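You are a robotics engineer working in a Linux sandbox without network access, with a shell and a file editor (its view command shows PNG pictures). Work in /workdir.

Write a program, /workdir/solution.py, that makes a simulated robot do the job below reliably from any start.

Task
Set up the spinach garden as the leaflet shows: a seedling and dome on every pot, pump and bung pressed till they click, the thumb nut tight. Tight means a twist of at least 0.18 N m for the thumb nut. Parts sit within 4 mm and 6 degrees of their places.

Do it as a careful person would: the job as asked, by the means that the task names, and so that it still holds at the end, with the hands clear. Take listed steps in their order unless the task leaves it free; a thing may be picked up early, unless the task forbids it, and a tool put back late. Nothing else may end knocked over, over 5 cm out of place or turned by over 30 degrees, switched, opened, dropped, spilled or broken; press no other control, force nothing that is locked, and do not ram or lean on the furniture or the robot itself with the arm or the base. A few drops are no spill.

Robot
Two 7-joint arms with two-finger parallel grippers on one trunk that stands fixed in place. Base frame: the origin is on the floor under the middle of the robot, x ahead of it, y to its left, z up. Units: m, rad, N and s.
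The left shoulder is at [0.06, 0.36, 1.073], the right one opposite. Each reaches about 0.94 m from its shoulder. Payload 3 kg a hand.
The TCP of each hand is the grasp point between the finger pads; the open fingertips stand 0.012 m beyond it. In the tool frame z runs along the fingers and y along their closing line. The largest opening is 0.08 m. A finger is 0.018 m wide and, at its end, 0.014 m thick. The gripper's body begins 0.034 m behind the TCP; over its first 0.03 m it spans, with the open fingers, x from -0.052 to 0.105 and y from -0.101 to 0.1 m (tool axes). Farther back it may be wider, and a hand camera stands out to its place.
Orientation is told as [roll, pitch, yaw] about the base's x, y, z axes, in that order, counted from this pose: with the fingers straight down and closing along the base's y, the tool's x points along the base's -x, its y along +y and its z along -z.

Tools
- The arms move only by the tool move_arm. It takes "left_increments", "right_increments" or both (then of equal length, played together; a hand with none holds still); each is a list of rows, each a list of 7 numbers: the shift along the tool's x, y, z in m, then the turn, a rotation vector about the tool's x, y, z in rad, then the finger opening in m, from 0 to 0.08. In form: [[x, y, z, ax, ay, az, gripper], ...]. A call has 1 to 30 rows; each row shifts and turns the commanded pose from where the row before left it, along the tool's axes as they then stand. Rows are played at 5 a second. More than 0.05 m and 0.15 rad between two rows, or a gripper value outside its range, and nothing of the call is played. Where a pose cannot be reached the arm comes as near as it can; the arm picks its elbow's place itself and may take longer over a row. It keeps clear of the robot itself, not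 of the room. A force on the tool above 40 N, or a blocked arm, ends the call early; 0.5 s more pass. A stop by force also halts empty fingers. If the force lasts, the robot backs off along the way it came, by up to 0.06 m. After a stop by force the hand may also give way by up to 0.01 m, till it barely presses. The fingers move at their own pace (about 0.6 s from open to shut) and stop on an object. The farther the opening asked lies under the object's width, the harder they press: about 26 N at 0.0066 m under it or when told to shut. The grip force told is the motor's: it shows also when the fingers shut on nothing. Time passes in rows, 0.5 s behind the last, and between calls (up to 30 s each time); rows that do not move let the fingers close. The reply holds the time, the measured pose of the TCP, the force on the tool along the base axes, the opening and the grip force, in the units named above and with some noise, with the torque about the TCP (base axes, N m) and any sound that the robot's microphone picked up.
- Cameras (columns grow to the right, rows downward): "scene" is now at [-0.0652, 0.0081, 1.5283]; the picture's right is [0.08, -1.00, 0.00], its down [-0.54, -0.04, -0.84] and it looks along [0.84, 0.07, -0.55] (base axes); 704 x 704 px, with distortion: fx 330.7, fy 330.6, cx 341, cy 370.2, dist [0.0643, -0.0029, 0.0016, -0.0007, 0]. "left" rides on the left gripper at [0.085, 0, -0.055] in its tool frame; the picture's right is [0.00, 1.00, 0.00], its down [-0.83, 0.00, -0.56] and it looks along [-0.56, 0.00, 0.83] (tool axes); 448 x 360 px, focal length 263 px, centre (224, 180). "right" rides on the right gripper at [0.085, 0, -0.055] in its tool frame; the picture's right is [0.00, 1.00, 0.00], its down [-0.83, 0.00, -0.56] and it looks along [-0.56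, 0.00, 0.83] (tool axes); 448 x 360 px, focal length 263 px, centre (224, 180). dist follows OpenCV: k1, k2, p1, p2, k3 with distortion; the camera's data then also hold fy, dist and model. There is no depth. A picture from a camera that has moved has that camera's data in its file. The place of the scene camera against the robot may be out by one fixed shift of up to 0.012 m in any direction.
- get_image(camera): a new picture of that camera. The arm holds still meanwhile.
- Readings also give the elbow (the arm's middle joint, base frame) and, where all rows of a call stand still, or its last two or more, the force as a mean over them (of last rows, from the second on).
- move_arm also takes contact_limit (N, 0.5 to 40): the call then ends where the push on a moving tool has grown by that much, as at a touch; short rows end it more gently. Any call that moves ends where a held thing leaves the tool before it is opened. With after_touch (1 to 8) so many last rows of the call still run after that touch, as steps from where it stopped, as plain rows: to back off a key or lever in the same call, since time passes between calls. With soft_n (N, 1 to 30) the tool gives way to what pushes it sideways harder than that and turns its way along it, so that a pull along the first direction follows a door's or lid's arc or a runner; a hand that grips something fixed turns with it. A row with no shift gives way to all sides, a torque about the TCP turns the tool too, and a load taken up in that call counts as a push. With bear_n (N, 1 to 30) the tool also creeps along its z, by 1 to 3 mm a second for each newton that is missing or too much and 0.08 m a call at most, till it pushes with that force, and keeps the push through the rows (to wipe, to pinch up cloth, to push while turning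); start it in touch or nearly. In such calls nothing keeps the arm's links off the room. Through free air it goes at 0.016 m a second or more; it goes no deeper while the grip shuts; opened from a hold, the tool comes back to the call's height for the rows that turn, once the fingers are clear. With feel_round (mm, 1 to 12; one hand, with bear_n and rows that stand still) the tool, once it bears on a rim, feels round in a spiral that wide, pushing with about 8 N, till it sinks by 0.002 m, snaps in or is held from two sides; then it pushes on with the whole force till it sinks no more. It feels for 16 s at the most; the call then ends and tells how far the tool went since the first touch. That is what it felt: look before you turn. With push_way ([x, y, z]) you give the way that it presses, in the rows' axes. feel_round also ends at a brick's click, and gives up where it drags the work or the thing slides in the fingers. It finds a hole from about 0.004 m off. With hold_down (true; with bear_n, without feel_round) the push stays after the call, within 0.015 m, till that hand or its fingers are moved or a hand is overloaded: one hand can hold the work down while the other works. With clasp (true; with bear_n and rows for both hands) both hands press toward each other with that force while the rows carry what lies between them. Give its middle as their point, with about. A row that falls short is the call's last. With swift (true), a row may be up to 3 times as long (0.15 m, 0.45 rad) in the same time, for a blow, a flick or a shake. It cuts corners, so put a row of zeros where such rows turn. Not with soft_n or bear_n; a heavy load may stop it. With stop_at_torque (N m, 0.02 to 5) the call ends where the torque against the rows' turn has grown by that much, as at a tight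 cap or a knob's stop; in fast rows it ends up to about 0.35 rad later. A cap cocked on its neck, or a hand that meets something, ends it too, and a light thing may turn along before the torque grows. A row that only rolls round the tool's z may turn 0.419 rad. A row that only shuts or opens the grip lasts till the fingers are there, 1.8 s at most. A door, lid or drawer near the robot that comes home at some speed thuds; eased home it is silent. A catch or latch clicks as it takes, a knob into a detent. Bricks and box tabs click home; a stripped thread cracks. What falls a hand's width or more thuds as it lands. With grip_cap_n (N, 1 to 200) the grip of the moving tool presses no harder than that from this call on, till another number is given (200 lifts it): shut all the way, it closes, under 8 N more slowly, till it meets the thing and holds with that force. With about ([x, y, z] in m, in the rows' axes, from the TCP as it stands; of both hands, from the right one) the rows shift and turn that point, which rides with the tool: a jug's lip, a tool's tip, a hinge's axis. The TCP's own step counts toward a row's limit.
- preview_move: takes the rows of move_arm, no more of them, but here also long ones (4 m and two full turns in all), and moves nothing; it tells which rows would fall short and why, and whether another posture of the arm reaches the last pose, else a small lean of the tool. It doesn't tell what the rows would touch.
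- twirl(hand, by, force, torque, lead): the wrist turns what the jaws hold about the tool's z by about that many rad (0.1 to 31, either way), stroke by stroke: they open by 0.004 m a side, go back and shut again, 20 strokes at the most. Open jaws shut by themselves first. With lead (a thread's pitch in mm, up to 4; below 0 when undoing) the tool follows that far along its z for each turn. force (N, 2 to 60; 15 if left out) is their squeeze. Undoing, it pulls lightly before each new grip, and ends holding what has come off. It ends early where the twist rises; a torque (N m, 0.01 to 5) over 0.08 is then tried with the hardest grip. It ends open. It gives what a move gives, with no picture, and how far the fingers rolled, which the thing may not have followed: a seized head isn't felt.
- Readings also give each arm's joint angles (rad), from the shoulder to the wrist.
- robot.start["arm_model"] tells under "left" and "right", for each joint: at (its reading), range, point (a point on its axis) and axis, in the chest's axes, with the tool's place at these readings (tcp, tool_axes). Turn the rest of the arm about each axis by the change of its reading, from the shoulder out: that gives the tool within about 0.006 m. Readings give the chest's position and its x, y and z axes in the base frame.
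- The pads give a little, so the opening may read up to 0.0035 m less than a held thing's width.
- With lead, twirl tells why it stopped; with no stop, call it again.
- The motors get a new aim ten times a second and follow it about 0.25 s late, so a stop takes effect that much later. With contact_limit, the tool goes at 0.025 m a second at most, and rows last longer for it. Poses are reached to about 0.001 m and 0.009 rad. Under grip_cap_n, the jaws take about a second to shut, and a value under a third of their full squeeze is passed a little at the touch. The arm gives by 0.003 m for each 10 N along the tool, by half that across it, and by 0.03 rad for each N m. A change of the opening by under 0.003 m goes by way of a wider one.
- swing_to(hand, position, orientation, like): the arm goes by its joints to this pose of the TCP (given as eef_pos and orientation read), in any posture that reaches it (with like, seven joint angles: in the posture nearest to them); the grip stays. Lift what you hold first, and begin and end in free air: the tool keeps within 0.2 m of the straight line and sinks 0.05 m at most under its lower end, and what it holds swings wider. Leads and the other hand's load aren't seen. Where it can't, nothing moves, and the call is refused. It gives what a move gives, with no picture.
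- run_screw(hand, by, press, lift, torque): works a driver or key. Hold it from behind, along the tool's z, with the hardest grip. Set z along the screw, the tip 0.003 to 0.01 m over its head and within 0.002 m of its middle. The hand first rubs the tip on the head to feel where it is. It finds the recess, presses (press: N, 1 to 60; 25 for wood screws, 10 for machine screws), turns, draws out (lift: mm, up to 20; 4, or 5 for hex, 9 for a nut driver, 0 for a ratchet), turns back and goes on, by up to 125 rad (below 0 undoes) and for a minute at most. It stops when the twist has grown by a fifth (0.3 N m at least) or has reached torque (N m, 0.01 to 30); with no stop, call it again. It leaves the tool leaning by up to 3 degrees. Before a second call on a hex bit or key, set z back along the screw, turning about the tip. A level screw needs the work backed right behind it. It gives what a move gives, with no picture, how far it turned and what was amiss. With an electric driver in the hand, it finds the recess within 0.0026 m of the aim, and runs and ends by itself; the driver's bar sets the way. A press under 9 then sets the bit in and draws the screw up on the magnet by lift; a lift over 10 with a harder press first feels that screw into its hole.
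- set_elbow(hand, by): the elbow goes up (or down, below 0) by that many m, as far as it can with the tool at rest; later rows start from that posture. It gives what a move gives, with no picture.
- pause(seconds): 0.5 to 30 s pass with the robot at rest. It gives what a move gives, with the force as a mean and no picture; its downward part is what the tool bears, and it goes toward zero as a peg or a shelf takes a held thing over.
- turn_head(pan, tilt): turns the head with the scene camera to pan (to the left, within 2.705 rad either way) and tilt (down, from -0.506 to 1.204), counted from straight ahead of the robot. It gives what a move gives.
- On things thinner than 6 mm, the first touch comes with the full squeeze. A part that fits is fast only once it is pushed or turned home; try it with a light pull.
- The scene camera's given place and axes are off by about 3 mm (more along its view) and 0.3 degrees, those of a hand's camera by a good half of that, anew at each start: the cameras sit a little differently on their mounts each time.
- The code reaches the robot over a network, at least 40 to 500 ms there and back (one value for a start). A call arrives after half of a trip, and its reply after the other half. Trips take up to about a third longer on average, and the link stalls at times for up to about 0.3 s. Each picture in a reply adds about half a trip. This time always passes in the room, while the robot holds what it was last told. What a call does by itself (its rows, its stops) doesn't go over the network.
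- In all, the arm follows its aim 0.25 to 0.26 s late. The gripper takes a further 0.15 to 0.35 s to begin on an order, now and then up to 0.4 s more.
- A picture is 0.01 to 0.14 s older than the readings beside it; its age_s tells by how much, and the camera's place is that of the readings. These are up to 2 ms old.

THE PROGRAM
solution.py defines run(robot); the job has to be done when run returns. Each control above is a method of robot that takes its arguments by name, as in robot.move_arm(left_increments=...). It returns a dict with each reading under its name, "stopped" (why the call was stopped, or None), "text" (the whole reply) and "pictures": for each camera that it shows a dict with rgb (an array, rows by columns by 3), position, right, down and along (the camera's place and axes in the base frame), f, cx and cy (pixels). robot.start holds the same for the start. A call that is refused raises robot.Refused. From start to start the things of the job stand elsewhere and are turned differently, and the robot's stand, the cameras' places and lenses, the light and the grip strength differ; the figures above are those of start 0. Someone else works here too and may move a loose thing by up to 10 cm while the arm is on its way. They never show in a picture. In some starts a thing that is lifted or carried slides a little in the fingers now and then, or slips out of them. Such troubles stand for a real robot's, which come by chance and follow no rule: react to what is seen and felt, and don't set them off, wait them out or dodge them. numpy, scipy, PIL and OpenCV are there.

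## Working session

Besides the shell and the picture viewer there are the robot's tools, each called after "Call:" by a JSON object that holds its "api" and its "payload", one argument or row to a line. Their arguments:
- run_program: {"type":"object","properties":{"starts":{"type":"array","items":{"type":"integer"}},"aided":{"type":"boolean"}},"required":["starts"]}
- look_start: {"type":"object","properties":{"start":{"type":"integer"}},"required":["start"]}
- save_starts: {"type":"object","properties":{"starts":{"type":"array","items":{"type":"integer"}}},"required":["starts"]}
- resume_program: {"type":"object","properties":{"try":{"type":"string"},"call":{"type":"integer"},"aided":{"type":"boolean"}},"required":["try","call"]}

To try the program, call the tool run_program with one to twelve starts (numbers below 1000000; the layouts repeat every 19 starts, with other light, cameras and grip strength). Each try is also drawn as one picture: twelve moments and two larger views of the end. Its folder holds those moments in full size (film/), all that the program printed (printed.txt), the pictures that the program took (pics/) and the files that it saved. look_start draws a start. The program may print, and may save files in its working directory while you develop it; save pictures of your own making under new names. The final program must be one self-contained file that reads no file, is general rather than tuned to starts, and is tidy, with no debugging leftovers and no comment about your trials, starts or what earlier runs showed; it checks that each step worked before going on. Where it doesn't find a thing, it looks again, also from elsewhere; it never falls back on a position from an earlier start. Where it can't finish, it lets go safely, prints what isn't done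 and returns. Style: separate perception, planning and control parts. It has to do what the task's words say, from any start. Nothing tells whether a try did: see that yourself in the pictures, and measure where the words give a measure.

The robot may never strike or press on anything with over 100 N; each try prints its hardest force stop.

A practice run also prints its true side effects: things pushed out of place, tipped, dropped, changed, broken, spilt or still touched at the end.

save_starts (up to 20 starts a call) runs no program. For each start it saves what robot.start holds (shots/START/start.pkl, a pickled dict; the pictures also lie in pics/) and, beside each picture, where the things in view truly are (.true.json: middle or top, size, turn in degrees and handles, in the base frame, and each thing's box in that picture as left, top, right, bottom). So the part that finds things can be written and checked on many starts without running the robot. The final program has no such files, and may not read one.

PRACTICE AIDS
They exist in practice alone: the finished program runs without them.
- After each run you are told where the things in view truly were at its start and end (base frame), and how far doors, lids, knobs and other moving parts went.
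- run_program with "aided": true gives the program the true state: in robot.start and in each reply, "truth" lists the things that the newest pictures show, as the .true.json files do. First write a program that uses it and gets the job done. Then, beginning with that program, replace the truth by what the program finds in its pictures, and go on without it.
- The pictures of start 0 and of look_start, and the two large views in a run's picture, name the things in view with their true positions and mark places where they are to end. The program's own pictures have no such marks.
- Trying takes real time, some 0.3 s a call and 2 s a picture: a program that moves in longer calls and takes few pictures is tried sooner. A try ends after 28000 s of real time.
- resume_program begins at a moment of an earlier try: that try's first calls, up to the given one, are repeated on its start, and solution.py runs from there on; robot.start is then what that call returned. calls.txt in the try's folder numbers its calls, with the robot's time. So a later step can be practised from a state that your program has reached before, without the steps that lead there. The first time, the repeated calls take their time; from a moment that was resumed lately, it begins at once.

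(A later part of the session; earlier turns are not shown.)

View /workdir/tmp/a.png

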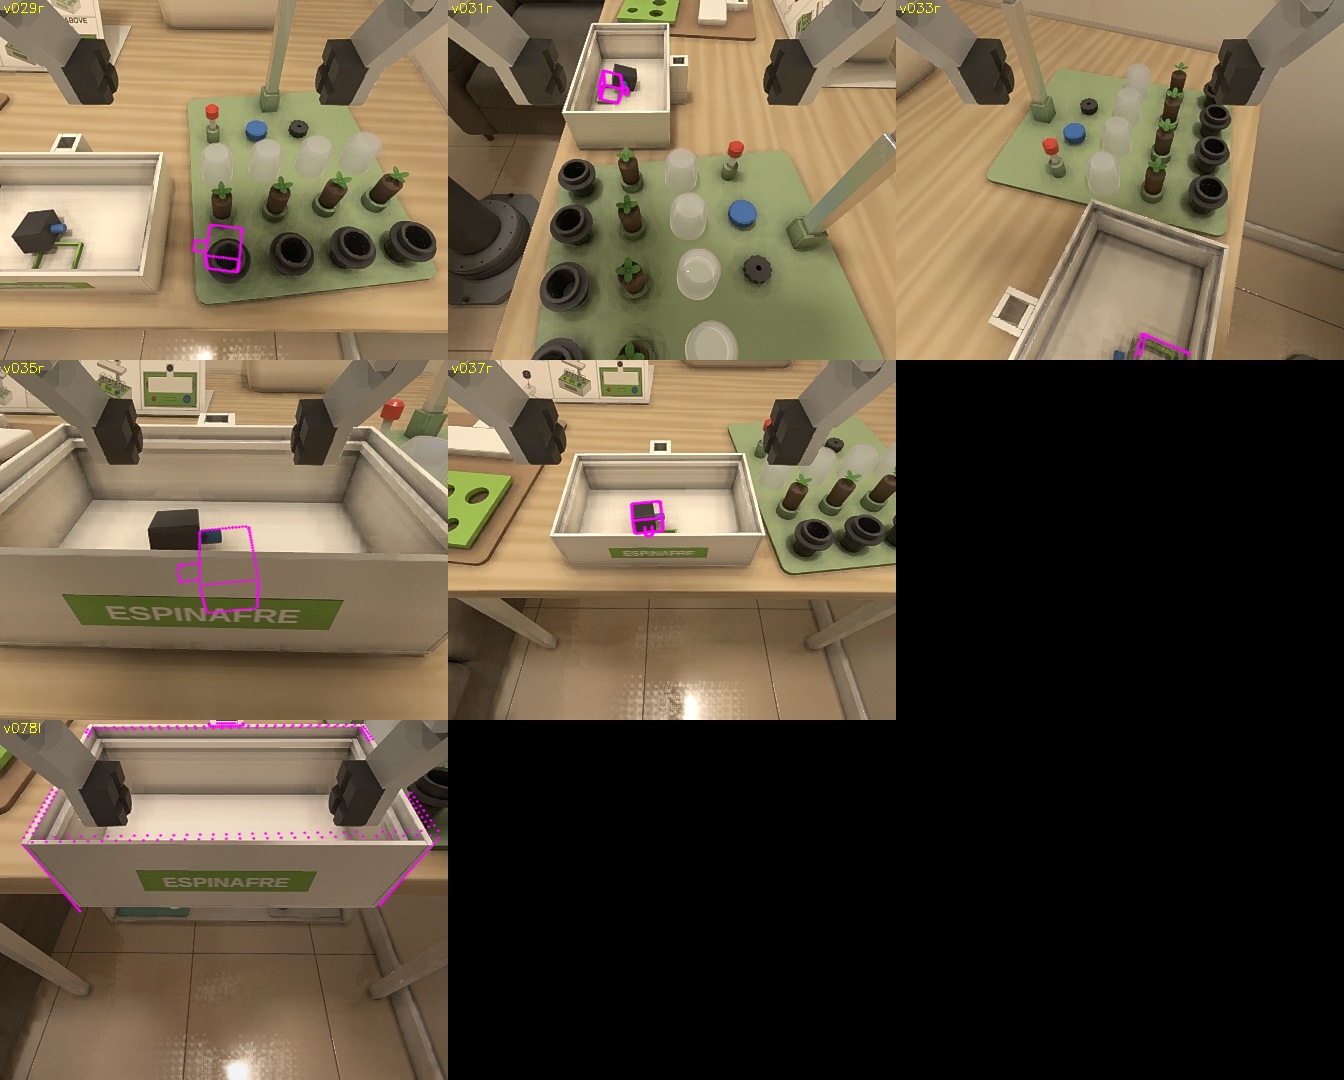

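```bash
cd /workdir; wc -l src/*.py; cat src/f_job.py
```

```text
  117 src/a_geometry.py
  212 src/b_shapes.py
  380 src/c_perception.py
  488 src/d_planning.py
  118 src/e_arm.py
  567 src/f_job.py
 1882 total
# =============================================================================
# Control: the job
# =============================================================================

ATTEMPTS = 10               # for each part
SPARE_STEPS = 6             # parts that may have to be fitted a second time
NUT_PITCH, NUT_TWIST = 1 * MM, 0.26
NUT_STROKE = (2.2, -1.3)    # headings between which the hand turns the nut
LAMP_SPRING = 0.02          # by which the lamp turns back when the nut is let go


class Job:
    """The steps of the work, each with its checks."""

    def __init__(self, robot):
        self.robot = robot
        self.arms = {side: Arm(robot, side) for side in SHOULDERS}
        self.steps = leaflet_steps()
        self.layout = None
        self.begin(None)

    def begin(self, step):
        self.step = step            # the step in hand
        self.grasp = None           # how its part was taken
        self.grip = None            # pose of the held part in the tool frame
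        self.imprint = None         # how it looked there
        self.failed = []            # grasps of it that did not work
        self.overviews = []         # views in which it was found after it had gone astray
        self.mistaken = []          # poses at which it turned out not to be
        self.lost = set()           # other loose parts that were not seen in their places then
        self.last_held = None       # where the hand was when something last went wrong

    # --- Moving about ---

    def surroundings(self, arm):
        """Relief of all that an arm has to keep clear of, the other hand included."""
        others = [(hand_shape(WIDE_OPEN), other.pose) for other in self.arms.values() if other is not arm]
        return self.layout.relief(self.step if arm.held_width else None, others=others)

    def travel(self, arm, goal, opening=None):
        """Goes to a pose clear of all that is known; at the end by feel, if it is narrow there."""
        span = self.grasp.opening if arm.held_width else opening or arm.opening
        relief, load, floor = self.surroundings(arm), np.zeros((0, 3)), max(arm.aim.p[2], goal.p[2])
        if arm.held_width:
            load = self.grip @ self.step.shape.skin(4 * MM)
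            floor = TABLE + TRAY_LEVEL + self.step.handling.top + TIP + 3 * MM
        way = plan_way(arm.side, arm.aim, goal, span, load, relief, floor)
        if way[-1].p[2] > goal.p[2] + 0.01 and relief.crowding(arm.side, goal, span)[0]:
            arm.follow(way, opening)
            if arm.descend((goal.p[2], 5 * MM)):
                raise Trouble("the hand met something")
            arm.play(arm.still(2))
        else:
            arm.follow([*way, goal], opening)

    def park(self, arm):
        """Takes a hand out of the other one's way; a part in it is kept low."""
        place, opening = self.layout.parking(arm.side), WIDE_OPEN
        if arm.held_width:
            body = np.vstack([arm_points(arm.side, place, self.grasp.opening, 8), self.grip @ self.step.shape.hull])
            place, opening = place.at_height(self.surroundings(arm).clear_height(place, body) + WAY_MARGIN), None
        if np.linalg.norm(place.p - arm.pose.p) > 0.01:
            self.travel(arm, place, opening)

    # --- Finding things ---

    def find_base(self, arm, shape, guess, turn):
        """Pose of the tank, the tray or the deck at the start; if it is not plain, from other viewpoints too."""
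        view = View(self.robot.start["pictures"][arm.side], arm.width, arm.mount)
        for offset in (0.0, 0.1, -0.1, None):
            found = search(view, shape, guess, 0.18, turn)
            if found and found[0].merit > SURE:
                return found[0].pose
            if offset is not None:
                arm.move(tool_pose((0.58, guess.p[1] + offset, TABLE + 0.33)), rest=2)
                view = arm.look()
        raise Trouble(f"the {shape.name} is not to be seen")

    def survey(self):
        """Finds the tank, the tray and the deck."""
        for side, arm in self.arms.items():
            arm.mount = mount_from_fingers(self.robot.start["pictures"][side], arm.width) or Pose()
        self.layout = Layout(self.steps,
                             self.find_base(self.arms["left"], TANK, upright(0.8, 0, TABLE), 0.6),
                             self.find_base(self.arms["right"], TRAY, upright(0.66, -0.3, TABLE + TRAY_LEVEL), 0.3),
                             self.find_base(self.arms["left"], DECK, upright(0.72, 0.3, TABLE + DECK_LEVEL), 0.35))

    def overview(self, arm, middle, yaw):
        """A view from high up, or None if the arm cannot get there."""
        tool = viewpoint(arm.side, (*middle[:2], TABLE + 0.02 + 0.06 * self.layout.has(POST)), 0.36, yaw)
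        if not can_reach(arm.side, tool) or any(self.surroundings(arm).crowding(arm.side, tool, WIDE_OPEN)):
            return None
        self.travel(arm, tool, WIDE_OPEN)
        return arm.look()

    def follow_neighbours(self, view, step):
        """Finds the loose parts anew that a falling one has pushed aside."""
        layout = self.layout
        for other, pose in layout.loose.items():
            covers = layout.things(step, other, *self.lost)
            seen = fit(view, other.shape, pose, covers=covers)
            if other is step or seen.in_view < 0.5 or seen.match > 0.45:
                continue
            found = search(view, other.shape, pose, 0.05, 0 if other.shape.is_round else 0.6, covers)
            found = [sighting for sighting in found if sighting.merit > 0.65 and is_vacant(other.shape, sighting.pose, covers)]
            if found:
                layout.loose[other] = found[0].pose
            else:
                self.lost.add(other)

    def hunt(self, step):
        """Looks from several sides for a part that is not where it was thought to be, standing or fallen."""
        arm, layout, shape = self.arms[step.handling.side], self.layout, step.shape
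        last = layout.loose[step]
        self.mistaken += [last] * bool(self.overviews)

        def credible(pose):
            x, y, _ = middle = pose @ shape.middle
            return (x > TABLE_FRONT and y > WALL and is_vacant(shape, pose, covers)
                    and all(np.linalg.norm(middle - other @ shape.middle) > 5 * MM for other in self.mistaken))

        spots = [(last.p + (self.last_held or last).p) / 2, layout.tank.p, layout.home(step).p]
        views, poses = [], []
        for spot, yaw in itertools.product(spots, (0.0, QUARTER, -1.2)):
            view = self.overview(arm, spot, yaw)
            if view is None:
                continue
            views.insert(0, view)
            self.follow_neighbours(view, step)
            ground, covers = layout.relief(step, *self.lost), layout.things(step, *self.lost)
            for attitude, turn in attitudes(shape, False) + attitudes(shape, True) * (len(views) > 1):
                guess = Pose(spot, rotation(z=layout.home(step).yaw) @ attitude).at_height(TABLE + 0.02)
                found = search(view, shape, guess, 0.18, turn, covers, ground)
                found = [sighting for sighting in found if sighting.match > 0.3 and credible(sighting.pose)]
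                poses += [sighting.pose for sighting in found]
                if found and found[0].merit > 0.8:
                    break
            found = sorted((fit_fallen(views, shape, pose, covers) for pose in poses), key=lambda sighting: -sighting.merit)
            found = [sighting for sighting in found[:10] if credible(sighting.pose)]
            poses = [sighting.pose for sighting in found]
            if found and found[0].merit > (0.85, 0.7, SURE)[min(len(views), 3) - 1]:
                layout.loose[step], self.overviews = poses[0], views
                return
        raise Trouble("it is nowhere to be seen")

    def update_tank(self, view, covers=(), doubt=0.0):
        """Finds the tank anew; returns how far it was off. A change within the view's doubt is not believed."""
        layout = self.layout
        before, shape, covers = layout.tank, layout.tank_shape(), layout.parts(self.step) + list(covers)
        seen = locate(view, shape, before, covers, plain=1.0)
        if seen.match < 0.7:
            seen = max([seen] + search(view, shape, before, 0.12, 0.6), key=lambda sighting: sighting.merit)
        if seen.match < SURE:
            raise Trouble("the tank is not to be seen")
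        change = apart(before, seen.pose) + 0.1 * abs(seen.pose.yaw - before.yaw)
        if change > doubt:
            layout.tank = seen.pose
        return change

    # --- The tank ---

    def move_tank(self, goal):
        """Slides the tank to a place: by the deck's handle, or else with the open fingers against its front wall."""
        arm, layout = self.arms["left"], self.layout

        def tool(tank, point, lift=0.0):
            return tool_pose(tank @ point, tank.yaw, lean_to_reach("left", tank @ entry, tank.yaw, lean)).moved(z=lift)

        self.park(self.arms["right"])
        for _ in range(4):
            entry, bearing, lean = layout.tank_hold(goal)
            self.travel(arm, tool(layout.tank, entry, 0.057), WIDE_OPEN)
            if self.update_tank(arm.look()) < 0.005:
                break
        start = layout.tank
        way = [upright(*(start.p + share * (goal.p - start.p)), start.yaw + turn * wrap(goal.yaw - start.yaw))
               for share, turn in ((0, 0), (0.5, 0.8), (1, 1))]
        arm.move(tool(start, entry, 0.027))
        try:
            if arm.descend((tool(start, entry).p[2], 0.004)):
                raise Trouble("the fingers met something over the tank")
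            if layout.has(DECK):
                arm.set_fingers(0.0)
            arm.move(*[tool(tank, bearing) for tank in way], tool(goal, entry), step=0.012)
            layout.tank = goal
        finally:
            arm.set_fingers(WIDE_OPEN)
            arm.rise(arm.aim.p[2] + 0.057, step=0.03)
        self.travel(arm, viewpoint("left", goal @ (0, 0, RIM_HEIGHT * MM), 0.24))
        self.update_tank(arm.look())
        self.park(arm)

    def fetch_tank(self):
        if self.layout.tank_is_astray():
            self.move_tank(self.layout.work_place())

    # --- Picking up and setting down ---

    def hover(self, step, grasp, relief):
        """Brings the open fingers over a grasp."""
        how = step.handling
        opening = WIDE_OPEN if step.shape in (DECK, LAMP) else grasp.opening
        tool = grasp.tool.moved(z=max(headroom(step, self.layout.loose[step]), 0.045 + TIP - how.point[2]) + 0.02)
        tool = tool.at_height(max(tool.p[2], relief.clear_height(tool, arm_points(how.side, tool, opening)) + WAY_MARGIN))
        try:
            self.travel(self.arms[how.side], tool, opening)
        except Trouble:
            self.failed.append(grasp)
            raise

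    def approach(self, step):
        """Brings the open fingers over a loose part; returns the grasp, planned on a picture from there."""
        layout, arm = self.layout, self.arms[step.handling.side]
        planned = None
        for _ in range(7):
            if place := plan_clearing(step, layout, self.failed):
                self.move_tank(place)
            part, relief = layout.loose[step], layout.relief(step)
            planned = plan_grasp(step, part, relief, self.failed, planned)
            if planned is None:
                raise Trouble("it is out of reach")
            self.hover(step, planned, relief)
            view, covers = arm.look(), layout.things(step, *self.lost)
            if self.overviews or self.last_held:
                seen = locate_astray(view, self.overviews, step.shape, part, covers)
            else:
                seen = locate(view, step.shape, part, covers)
            if seen.match < SURE:
                self.hunt(step)
                continue
            layout.loose[step] = seen.pose
            grasp = plan_grasp(step, seen.pose, relief, self.failed, planned)
            if grasp and grasp.is_like(planned, 0.15):
                return grasp
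        raise Trouble("it could not be found for sure")

    def take_hold(self, step):
        how, layout = step.handling, self.layout
        arm, grasp = self.arms[how.side], self.approach(step)
        part, tool = layout.loose[step], grasp.tool
        self.grasp, self.overviews = grasp, []
        clear = layout.relief(step).clear_height(tool, arm_points(how.side, tool, grasp.opening))
        arm.move(tool.at_height(max(clear, tool.p[2] + headroom(step, part)) + 0.008), opening=grasp.opening, step=0.02)
        if arm.descend((tool.p[2], 0.004)) and arm.pose.p[2] > tool.p[2] + 0.002:
            self.failed.append(grasp)
            raise Trouble("the fingers met something beside it")
        for _ in range(3):
            if arm.pose.p[2] < tool.p[2] - 0.9 * MM:
                arm.rise(arm.aim.p[2] + MM)
        arm.grasp(grasp.width, how.squeeze)
        self.grip = squared_grip(how, grasp.point, arm.pose, part)
        self.imprint = Imprint(arm.look(), step.shape, self.grip, layout.things(step))

    def check_grip(self, arm, view):
        """Follows a part that has slid in the fingers; True if it has."""
        narrower = arm.width < arm.held_width - 2.5 * MM
        if self.imprint.holds(view) and not narrower:
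            return False
        grip = slid_grip(view, self.step.shape, self.grip, 0.3 if narrower else SURE)
        if grip is None and narrower:
            raise Trouble("it has slid in the fingers")
        if grip is not None:
            self.grip, self.imprint, arm.held_width = grip, Imprint(view, self.step.shape, grip), arm.width
        return grip is not None

    def holding(self, place, height):
        """Tool pose that holds the part a height over a place."""
        return place.moved(z=height) @ self.grip.inverse()

    def release(self, step, place, opening):
        """Opens the fingers and draws back."""
        arm = self.arms[step.handling.side]
        arm.set_fingers(opening)
        self.layout.loose[step], self.last_held = place, None
        arm.rise(arm.aim.p[2] + headroom(step, place) + 0.03)

    def set_down(self, step):
        """Puts the held part on a free place, from where it can be taken with a better grip."""
        arm = self.arms[step.handling.side]
        layout, place, rest = plan_setting_down(step, self.grasp, self.grip, self.layout, self.failed)
        if layout is not self.layout:
            self.move_tank(layout.tank)
        tool = self.holding(place, 0)
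        self.failed.append(Grasp(tool, None, 0))
        self.travel(arm, tool.moved(z=0.045 if step.shape is POST else 0.025))
        if not arm.descend((tool.p[2] + 0.012, 3 * MM), (tool.p[2] - 0.025, MM), limit=2) or arm.pose.p[2] > tool.p[2] + 0.012:
            raise Trouble("it did not touch down")
        self.failed = []
        self.release(step, rest, max(step.girth, self.grasp.width) + FINGER_ROOM)

    # --- Setting in ---

    def find_lamp(self, view, covers=()):
        """Sighting of the lamp on the post, where it has some play."""
        tank = self.layout.tank
        pivot = tank @ self.steps[-1].seat
        guess = (tank @ self.steps[-2].seat).nudged(np.array([-0.002, 0, 0, 0, -0.025, 0]), pivot)
        return fit(view, LAMP, guess, ON_TENON, pivot, covers, reaches=(8, 5, 3, 2, 1.5))

    def pot_offset(self, view, step, held):
        """How far the pot under a seedling or dome stands off the middle of its hole."""
        pot = next(other for other in self.steps if other.shape is POT and other.number == step.number)
        seat = self.layout.tank @ pot.seat
        seen = fit(view, POT, seat, covers=self.layout.things(pot) + held)
        return seen.pose.p - seat.p if seen.match > SURE and apart(seen.pose, seat) < 3 * MM else np.zeros(3)

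    def seating(self, step):
        """The seat, turned to suit the grip, and whether the hand has room and reach there once the tank is at hand."""
        layout = self.layout
        if step.handling.side == "right" and layout.tank_is_astray():
            layout = layout.with_tank(layout.work_place())
        return plan_seating(step.handling, layout.tank @ step.seat, self.grip, self.grasp.opening, layout.relief(step))

    def carry(self, step):
        """Brings the held part over its seat, and returns the seat as seen from there."""
        how = step.handling
        arm = self.arms[how.side]
        for _ in range(5):
            if how.side == "right":
                self.fetch_tank()
            seat = self.seating(step)[0]
            self.travel(arm, self.holding(seat, how.hover))
            view = arm.look()
            if self.check_grip(arm, view):
                continue
            held = [(step.shape, view.tool @ self.grip)]
            if step.shape is NUT:
                lamp = self.find_lamp(view, held)
                if lamp.match > 0.4:
                    return Pose(lamp.pose @ (*np.array(LAMP_HOLE) * MM, 0), seat.R).at_height(seat.p[2])
            tank_view, doubt = (self.arms["right"].look(), 0.004) if how.side == "left" else (view, 0.0)
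            if self.update_tank(tank_view, held, doubt) < 0.005:
                seat = self.seating(step)[0]
                return seat.moved(*self.pot_offset(view, step, held)) if step.shape in (SEEDLING, DOME) else seat
        raise Trouble("it does not come to rest over its place")

    def press_home(self, step, floor):
        """Lowers the held part till it touches, and presses on where that is due; True if it is home."""
        how = step.handling
        arm, clicks = self.arms[how.side], step.shape in (PUMP, BUNG)
        touched = arm.descend((floor + how.entry + 0.003, 3 * MM), (floor + how.entry - 0.003, MM),
                              (floor + 0.003, 3 * MM), (floor - 0.005, MM))
        print("gap", step.name, round((arm.pose.p[2] - floor) * 1000, 1))  # DEV
        entered = 2 * MM < arm.pose.p[2] - floor < how.entry - 2.5 * MM and step.shape is not NUT
        if not arm.clicked if clicks else entered:
            touched = arm.descend((floor - 0.010, MM), limit=15 if clicks else 5)
            print("pressed", step.name, round((arm.pose.p[2] - floor) * 1000, 1))  # DEV
        if clicks:
            return arm.clicked
        if not touched and not arm.descend((floor - 0.012, MM)):
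            raise Trouble("nothing bears it in its place")
        return arm.pose.p[2] - floor < (8 * MM if step.shape is NUT else max(2.5 * MM, how.entry / 4))

    def insert(self, step, seat):
        """Lowers the held part into its place, trying round about if it lands on the rim."""
        how = step.handling
        arm, misses, bias = self.arms[how.side], [], np.zeros(2)
        for _ in range(14):
            wanted = next_offset(misses, how.play)
            seated = self.holding(seat.moved(*(wanted - bias)), 0)
            arm.move(seated.moved(z=how.entry + 0.012), step=0.02)
            if self.press_home(step, seated.p[2]):
                return
            missed = (arm.pose @ self.grip.p - seat.p)[:2]
            print("missed", np.round(missed * 1000, 1), np.round(wanted * 1000, 1))  # DEV
            bias += 0.6 * (missed - wanted)
            arm.rise(seated.p[2] + how.entry + 0.012)
            misses = [] if self.check_grip(arm, arm.look()) else misses + [missed]
        raise Trouble("it does not go in")

    def turn_stroke(self, arm):
        """Turns the held nut as far as the wrist goes, slowly once the twist rises; True if it gets tight."""
        free = True
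        while (left := heading(arm.pose) - NUT_STROKE[1]) > 0.1:
            if free:
                arm.roll(left, 0.15, NUT_PITCH, stop_at_torque=0.1)
                free = not arm.stopped
            else:
                arm.roll(0.08, 0.04, NUT_PITCH)
            if (twist := arm.twist) > NUT_TWIST:
                arm.play(arm.still(2))
                if twist + arm.twist > 2 * NUT_TWIST:
                    return True
        return False

    def tighten(self, step, seat):
        """Screws the nut down stroke by stroke till it is tight; if it binds on the way, it is turned back a little."""
        arm, first = self.arms["right"], NUT_STROKE[0]
        axis = (seat.p + (self.layout.tank @ step.seat).p) / 2 + (0, 0, step.handling.point[2])
        gap, binds = (arm.pose @ self.grip.p)[2] - seat.p[2], 0
        for _ in range(24):
            start = heading(arm.pose)
            tight = self.turn_stroke(arm)
            gap = max(0.0, gap - NUT_PITCH * (start - heading(arm.pose)) / (2 * np.pi))
            if tight:
                print("tight", round(gap * 1000, 1), round(arm.twist, 2))  # DEV
                if gap < 3 * MM or binds == 2:
                    self.square_lamp(arm)
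                    return
                binds += 1
                arm.roll(heading(arm.pose) - first, 0.15, NUT_PITCH)
                continue
            arm.set_fingers(step.handling.opening)
            arm.roll(heading(arm.pose) - first, 0.4)
            arm.move(tool_pose(axis + (0, 0, gap), first), rest=2)
            arm.grasp(step.handling.width)
        raise Trouble("it does not get tight")

    def square_lamp(self, arm):
        """Turns post and lamp back within their play, too lightly to undo the nut with which they have turned along."""
        angle = 0.05
        for _ in range(6):
            arm.roll(-angle, 0.02)
            view = arm.look()
            lamp = self.find_lamp(view, [(NUT, upright(*(view.tool.p - (0, 0, 0.017))))])
            angle = min(self.layout.tank.yaw + LAMP_SPRING - lamp.pose.yaw, 0.03)
            if lamp.match < SURE or angle < 0.008 or arm.twist < -0.07:
                return

    def sits(self, view, step, seat):
        """Whether a view shows a part on its seat."""
        covers = self.layout.things(step)
        seen = self.find_lamp(view, covers) if step.shape is LAMP else fit(view, step.shape, seat, covers=covers)
        print("seen", step.name, np.round((seen.pose.p - seat.p) * 1000, 1), round(np.degrees(seen.pose.tilt), 1), round(seen.match, 2), round(seen.in_view, 2))  # DEV
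        return seen.match > 0.5 and apart(seen.pose, seat) < (8 * MM if step.shape is NUT else 5 * MM)

    def let_go(self, step, seat):
        """Lets go of a part in its seat, and looks whether it sits."""
        how, layout = step.handling, self.layout
        arm = self.arms[how.side]
        self.release(step, seat, max(how.opening, self.grasp.opening))
        if step.shape is PUMP:
            self.park(arm)
        if not self.sits(arm.look(), step, seat):
            raise Trouble("it does not sit in its place")
        if step.shape in (PUMP, BUNG) and not arm.clicked:
            raise Trouble("it came loose again")
        del layout.loose[step]
        layout.fitted.append(step)
        if how.side == "left" or step.shape in (POST, NUT):
            self.park(arm)

    def fit_part(self, step):
        """Takes a part from wherever it is to its seat; False if it first had to be set down for a better grip."""
        how, layout = step.handling, self.layout
        arm = self.arms[how.side]
        if how.side == "left":
            self.fetch_tank()
        self.take_hold(step)
        part, seat = layout.loose[step], layout.tank @ step.seat
        if apart(part, seat) < 4 * MM and part.tilt < 0.06 and part.p[2] < seat.p[2] + how.entry:
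            seat = part.at_height(seat.p[2])
            home = step.shape is NUT or self.press_home(step, self.holding(seat, 0).p[2])
        else:
            home = False
        if not home:
            floor = arm.aim.p[2]
            arm.rise(floor + (0.04 if step.shape is POST else 0.015), step=0.008)
            if arm.width < arm.held_width - 2.5 * MM:
                arm.descend((floor - 2 * MM, 2 * MM), limit=2)
                self.release(step, part, self.grasp.opening)
                raise Trouble("it slid in the fingers as it was lifted")
            if not self.seating(step)[1] or (0.03 < part.tilt < TOPPLED and how.wobble > 0.2):
                self.set_down(step)
                return False
            seat = self.carry(step)
            self.insert(step, seat)
        if step.shape is NUT:
            self.tighten(step, seat)
        self.let_go(step, seat)
        return True

    # --- The whole job ---

    def free_hand(self, step):
        """Sets down what the hand holds, or else opens it and draws it back."""
        arm = self.arms[step.handling.side]
        self.last_held = arm.pose
        if arm.held_width:
            arm.rise(arm.aim.p[2] + 0.02)
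            self.set_down(step)
            return
        try:
            arm.move(arm.aim.at_height(max(arm.aim.p[2] + 0.03, TABLE + 0.16)),
                     opening=max(arm.opening, step.handling.opening))
        except Trouble:
            self.park(arm)

    def complete(self, step):
        """Fits a part, starting anew when something goes wrong; returns whether all went smoothly."""
        self.begin(step)
        arm = self.arms[step.handling.side]
        arm.clicked, last = False, None
        for attempt in range(ATTEMPTS):
            try:
                if last:
                    would_not_go_in = arm.held_width
                    self.free_hand(step)
                    if would_not_go_in and not self.review():
                        return True
                last = None
                if self.fit_part(step):
                    return attempt == 0
            except Trouble as trouble:
                print("TROUBLE", step.name, trouble)  # DEV
                last = trouble
        raise last or Trouble("no grip of it suits its place")

    def review(self):
        """Looks over the uppermost fitted parts; True if all sit. The others are to be fitted anew."""
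        arm, layout = self.arms["right"], self.layout
        doubtful = layout.uppermost()
        if not doubtful:
            return True
        self.park(self.arms["left"])
        for tool in layout.review_poses():
            if doubtful:
                self.travel(arm, tool, WIDE_OPEN)
                view = arm.look()
                self.update_tank(view, doubt=2 * MM)
                doubtful = [step for step in doubtful if not self.sits(view, step, layout.tank @ step.seat)]
        for step in doubtful:
            print("TROUBLE review", step.name)  # DEV
            layout.fitted.remove(step)
            layout.loose[step] = layout.tank @ step.seat
        self.park(arm)
        return not doubtful

    def undone(self):
        return [step for step in self.steps if not self.layout or step not in self.layout.fitted]

    def work(self):
        self.survey()
        for _ in range(3):
            with contextlib.suppress(Trouble):
                self.fetch_tank()
        for _ in range(len(self.steps) + SPARE_STEPS):
            if not self.undone():
                return
            smooth = self.complete(self.undone()[0])
            if not smooth or not self.undone() or self.undone()[0].shape is POST:
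                self.review()
        raise Trouble("parts do not stay in their places")

    def give_up(self):
        """Leaves no part in the air and no hand on the work."""
        for arm in self.arms.values():
            with contextlib.suppress(Trouble, self.robot.Refused):
                if arm.held_width:
                    self.set_down(self.step)
            with contextlib.suppress(Trouble, self.robot.Refused):
                if arm.held_width:
                    arm.descend((TABLE + TIP, 4 * MM), limit=2)
                arm.set_fingers(min(arm.width + 0.015, WIDE_OPEN))
                arm.rise(max(arm.aim.p[2], TABLE + 0.2) + 0.04)


def run(robot):
    job = Job(robot)
    try:
        job.work()
    except Exception as trouble:
        job.give_up()
        print(f"Stopped{' at the ' + job.step.name if job.step else ''}: {trouble}.")
        print("Not done:", ", ".join(step.name for step in job.undone()) or "the last check")
    else:
        print("The garden is set up.")
```

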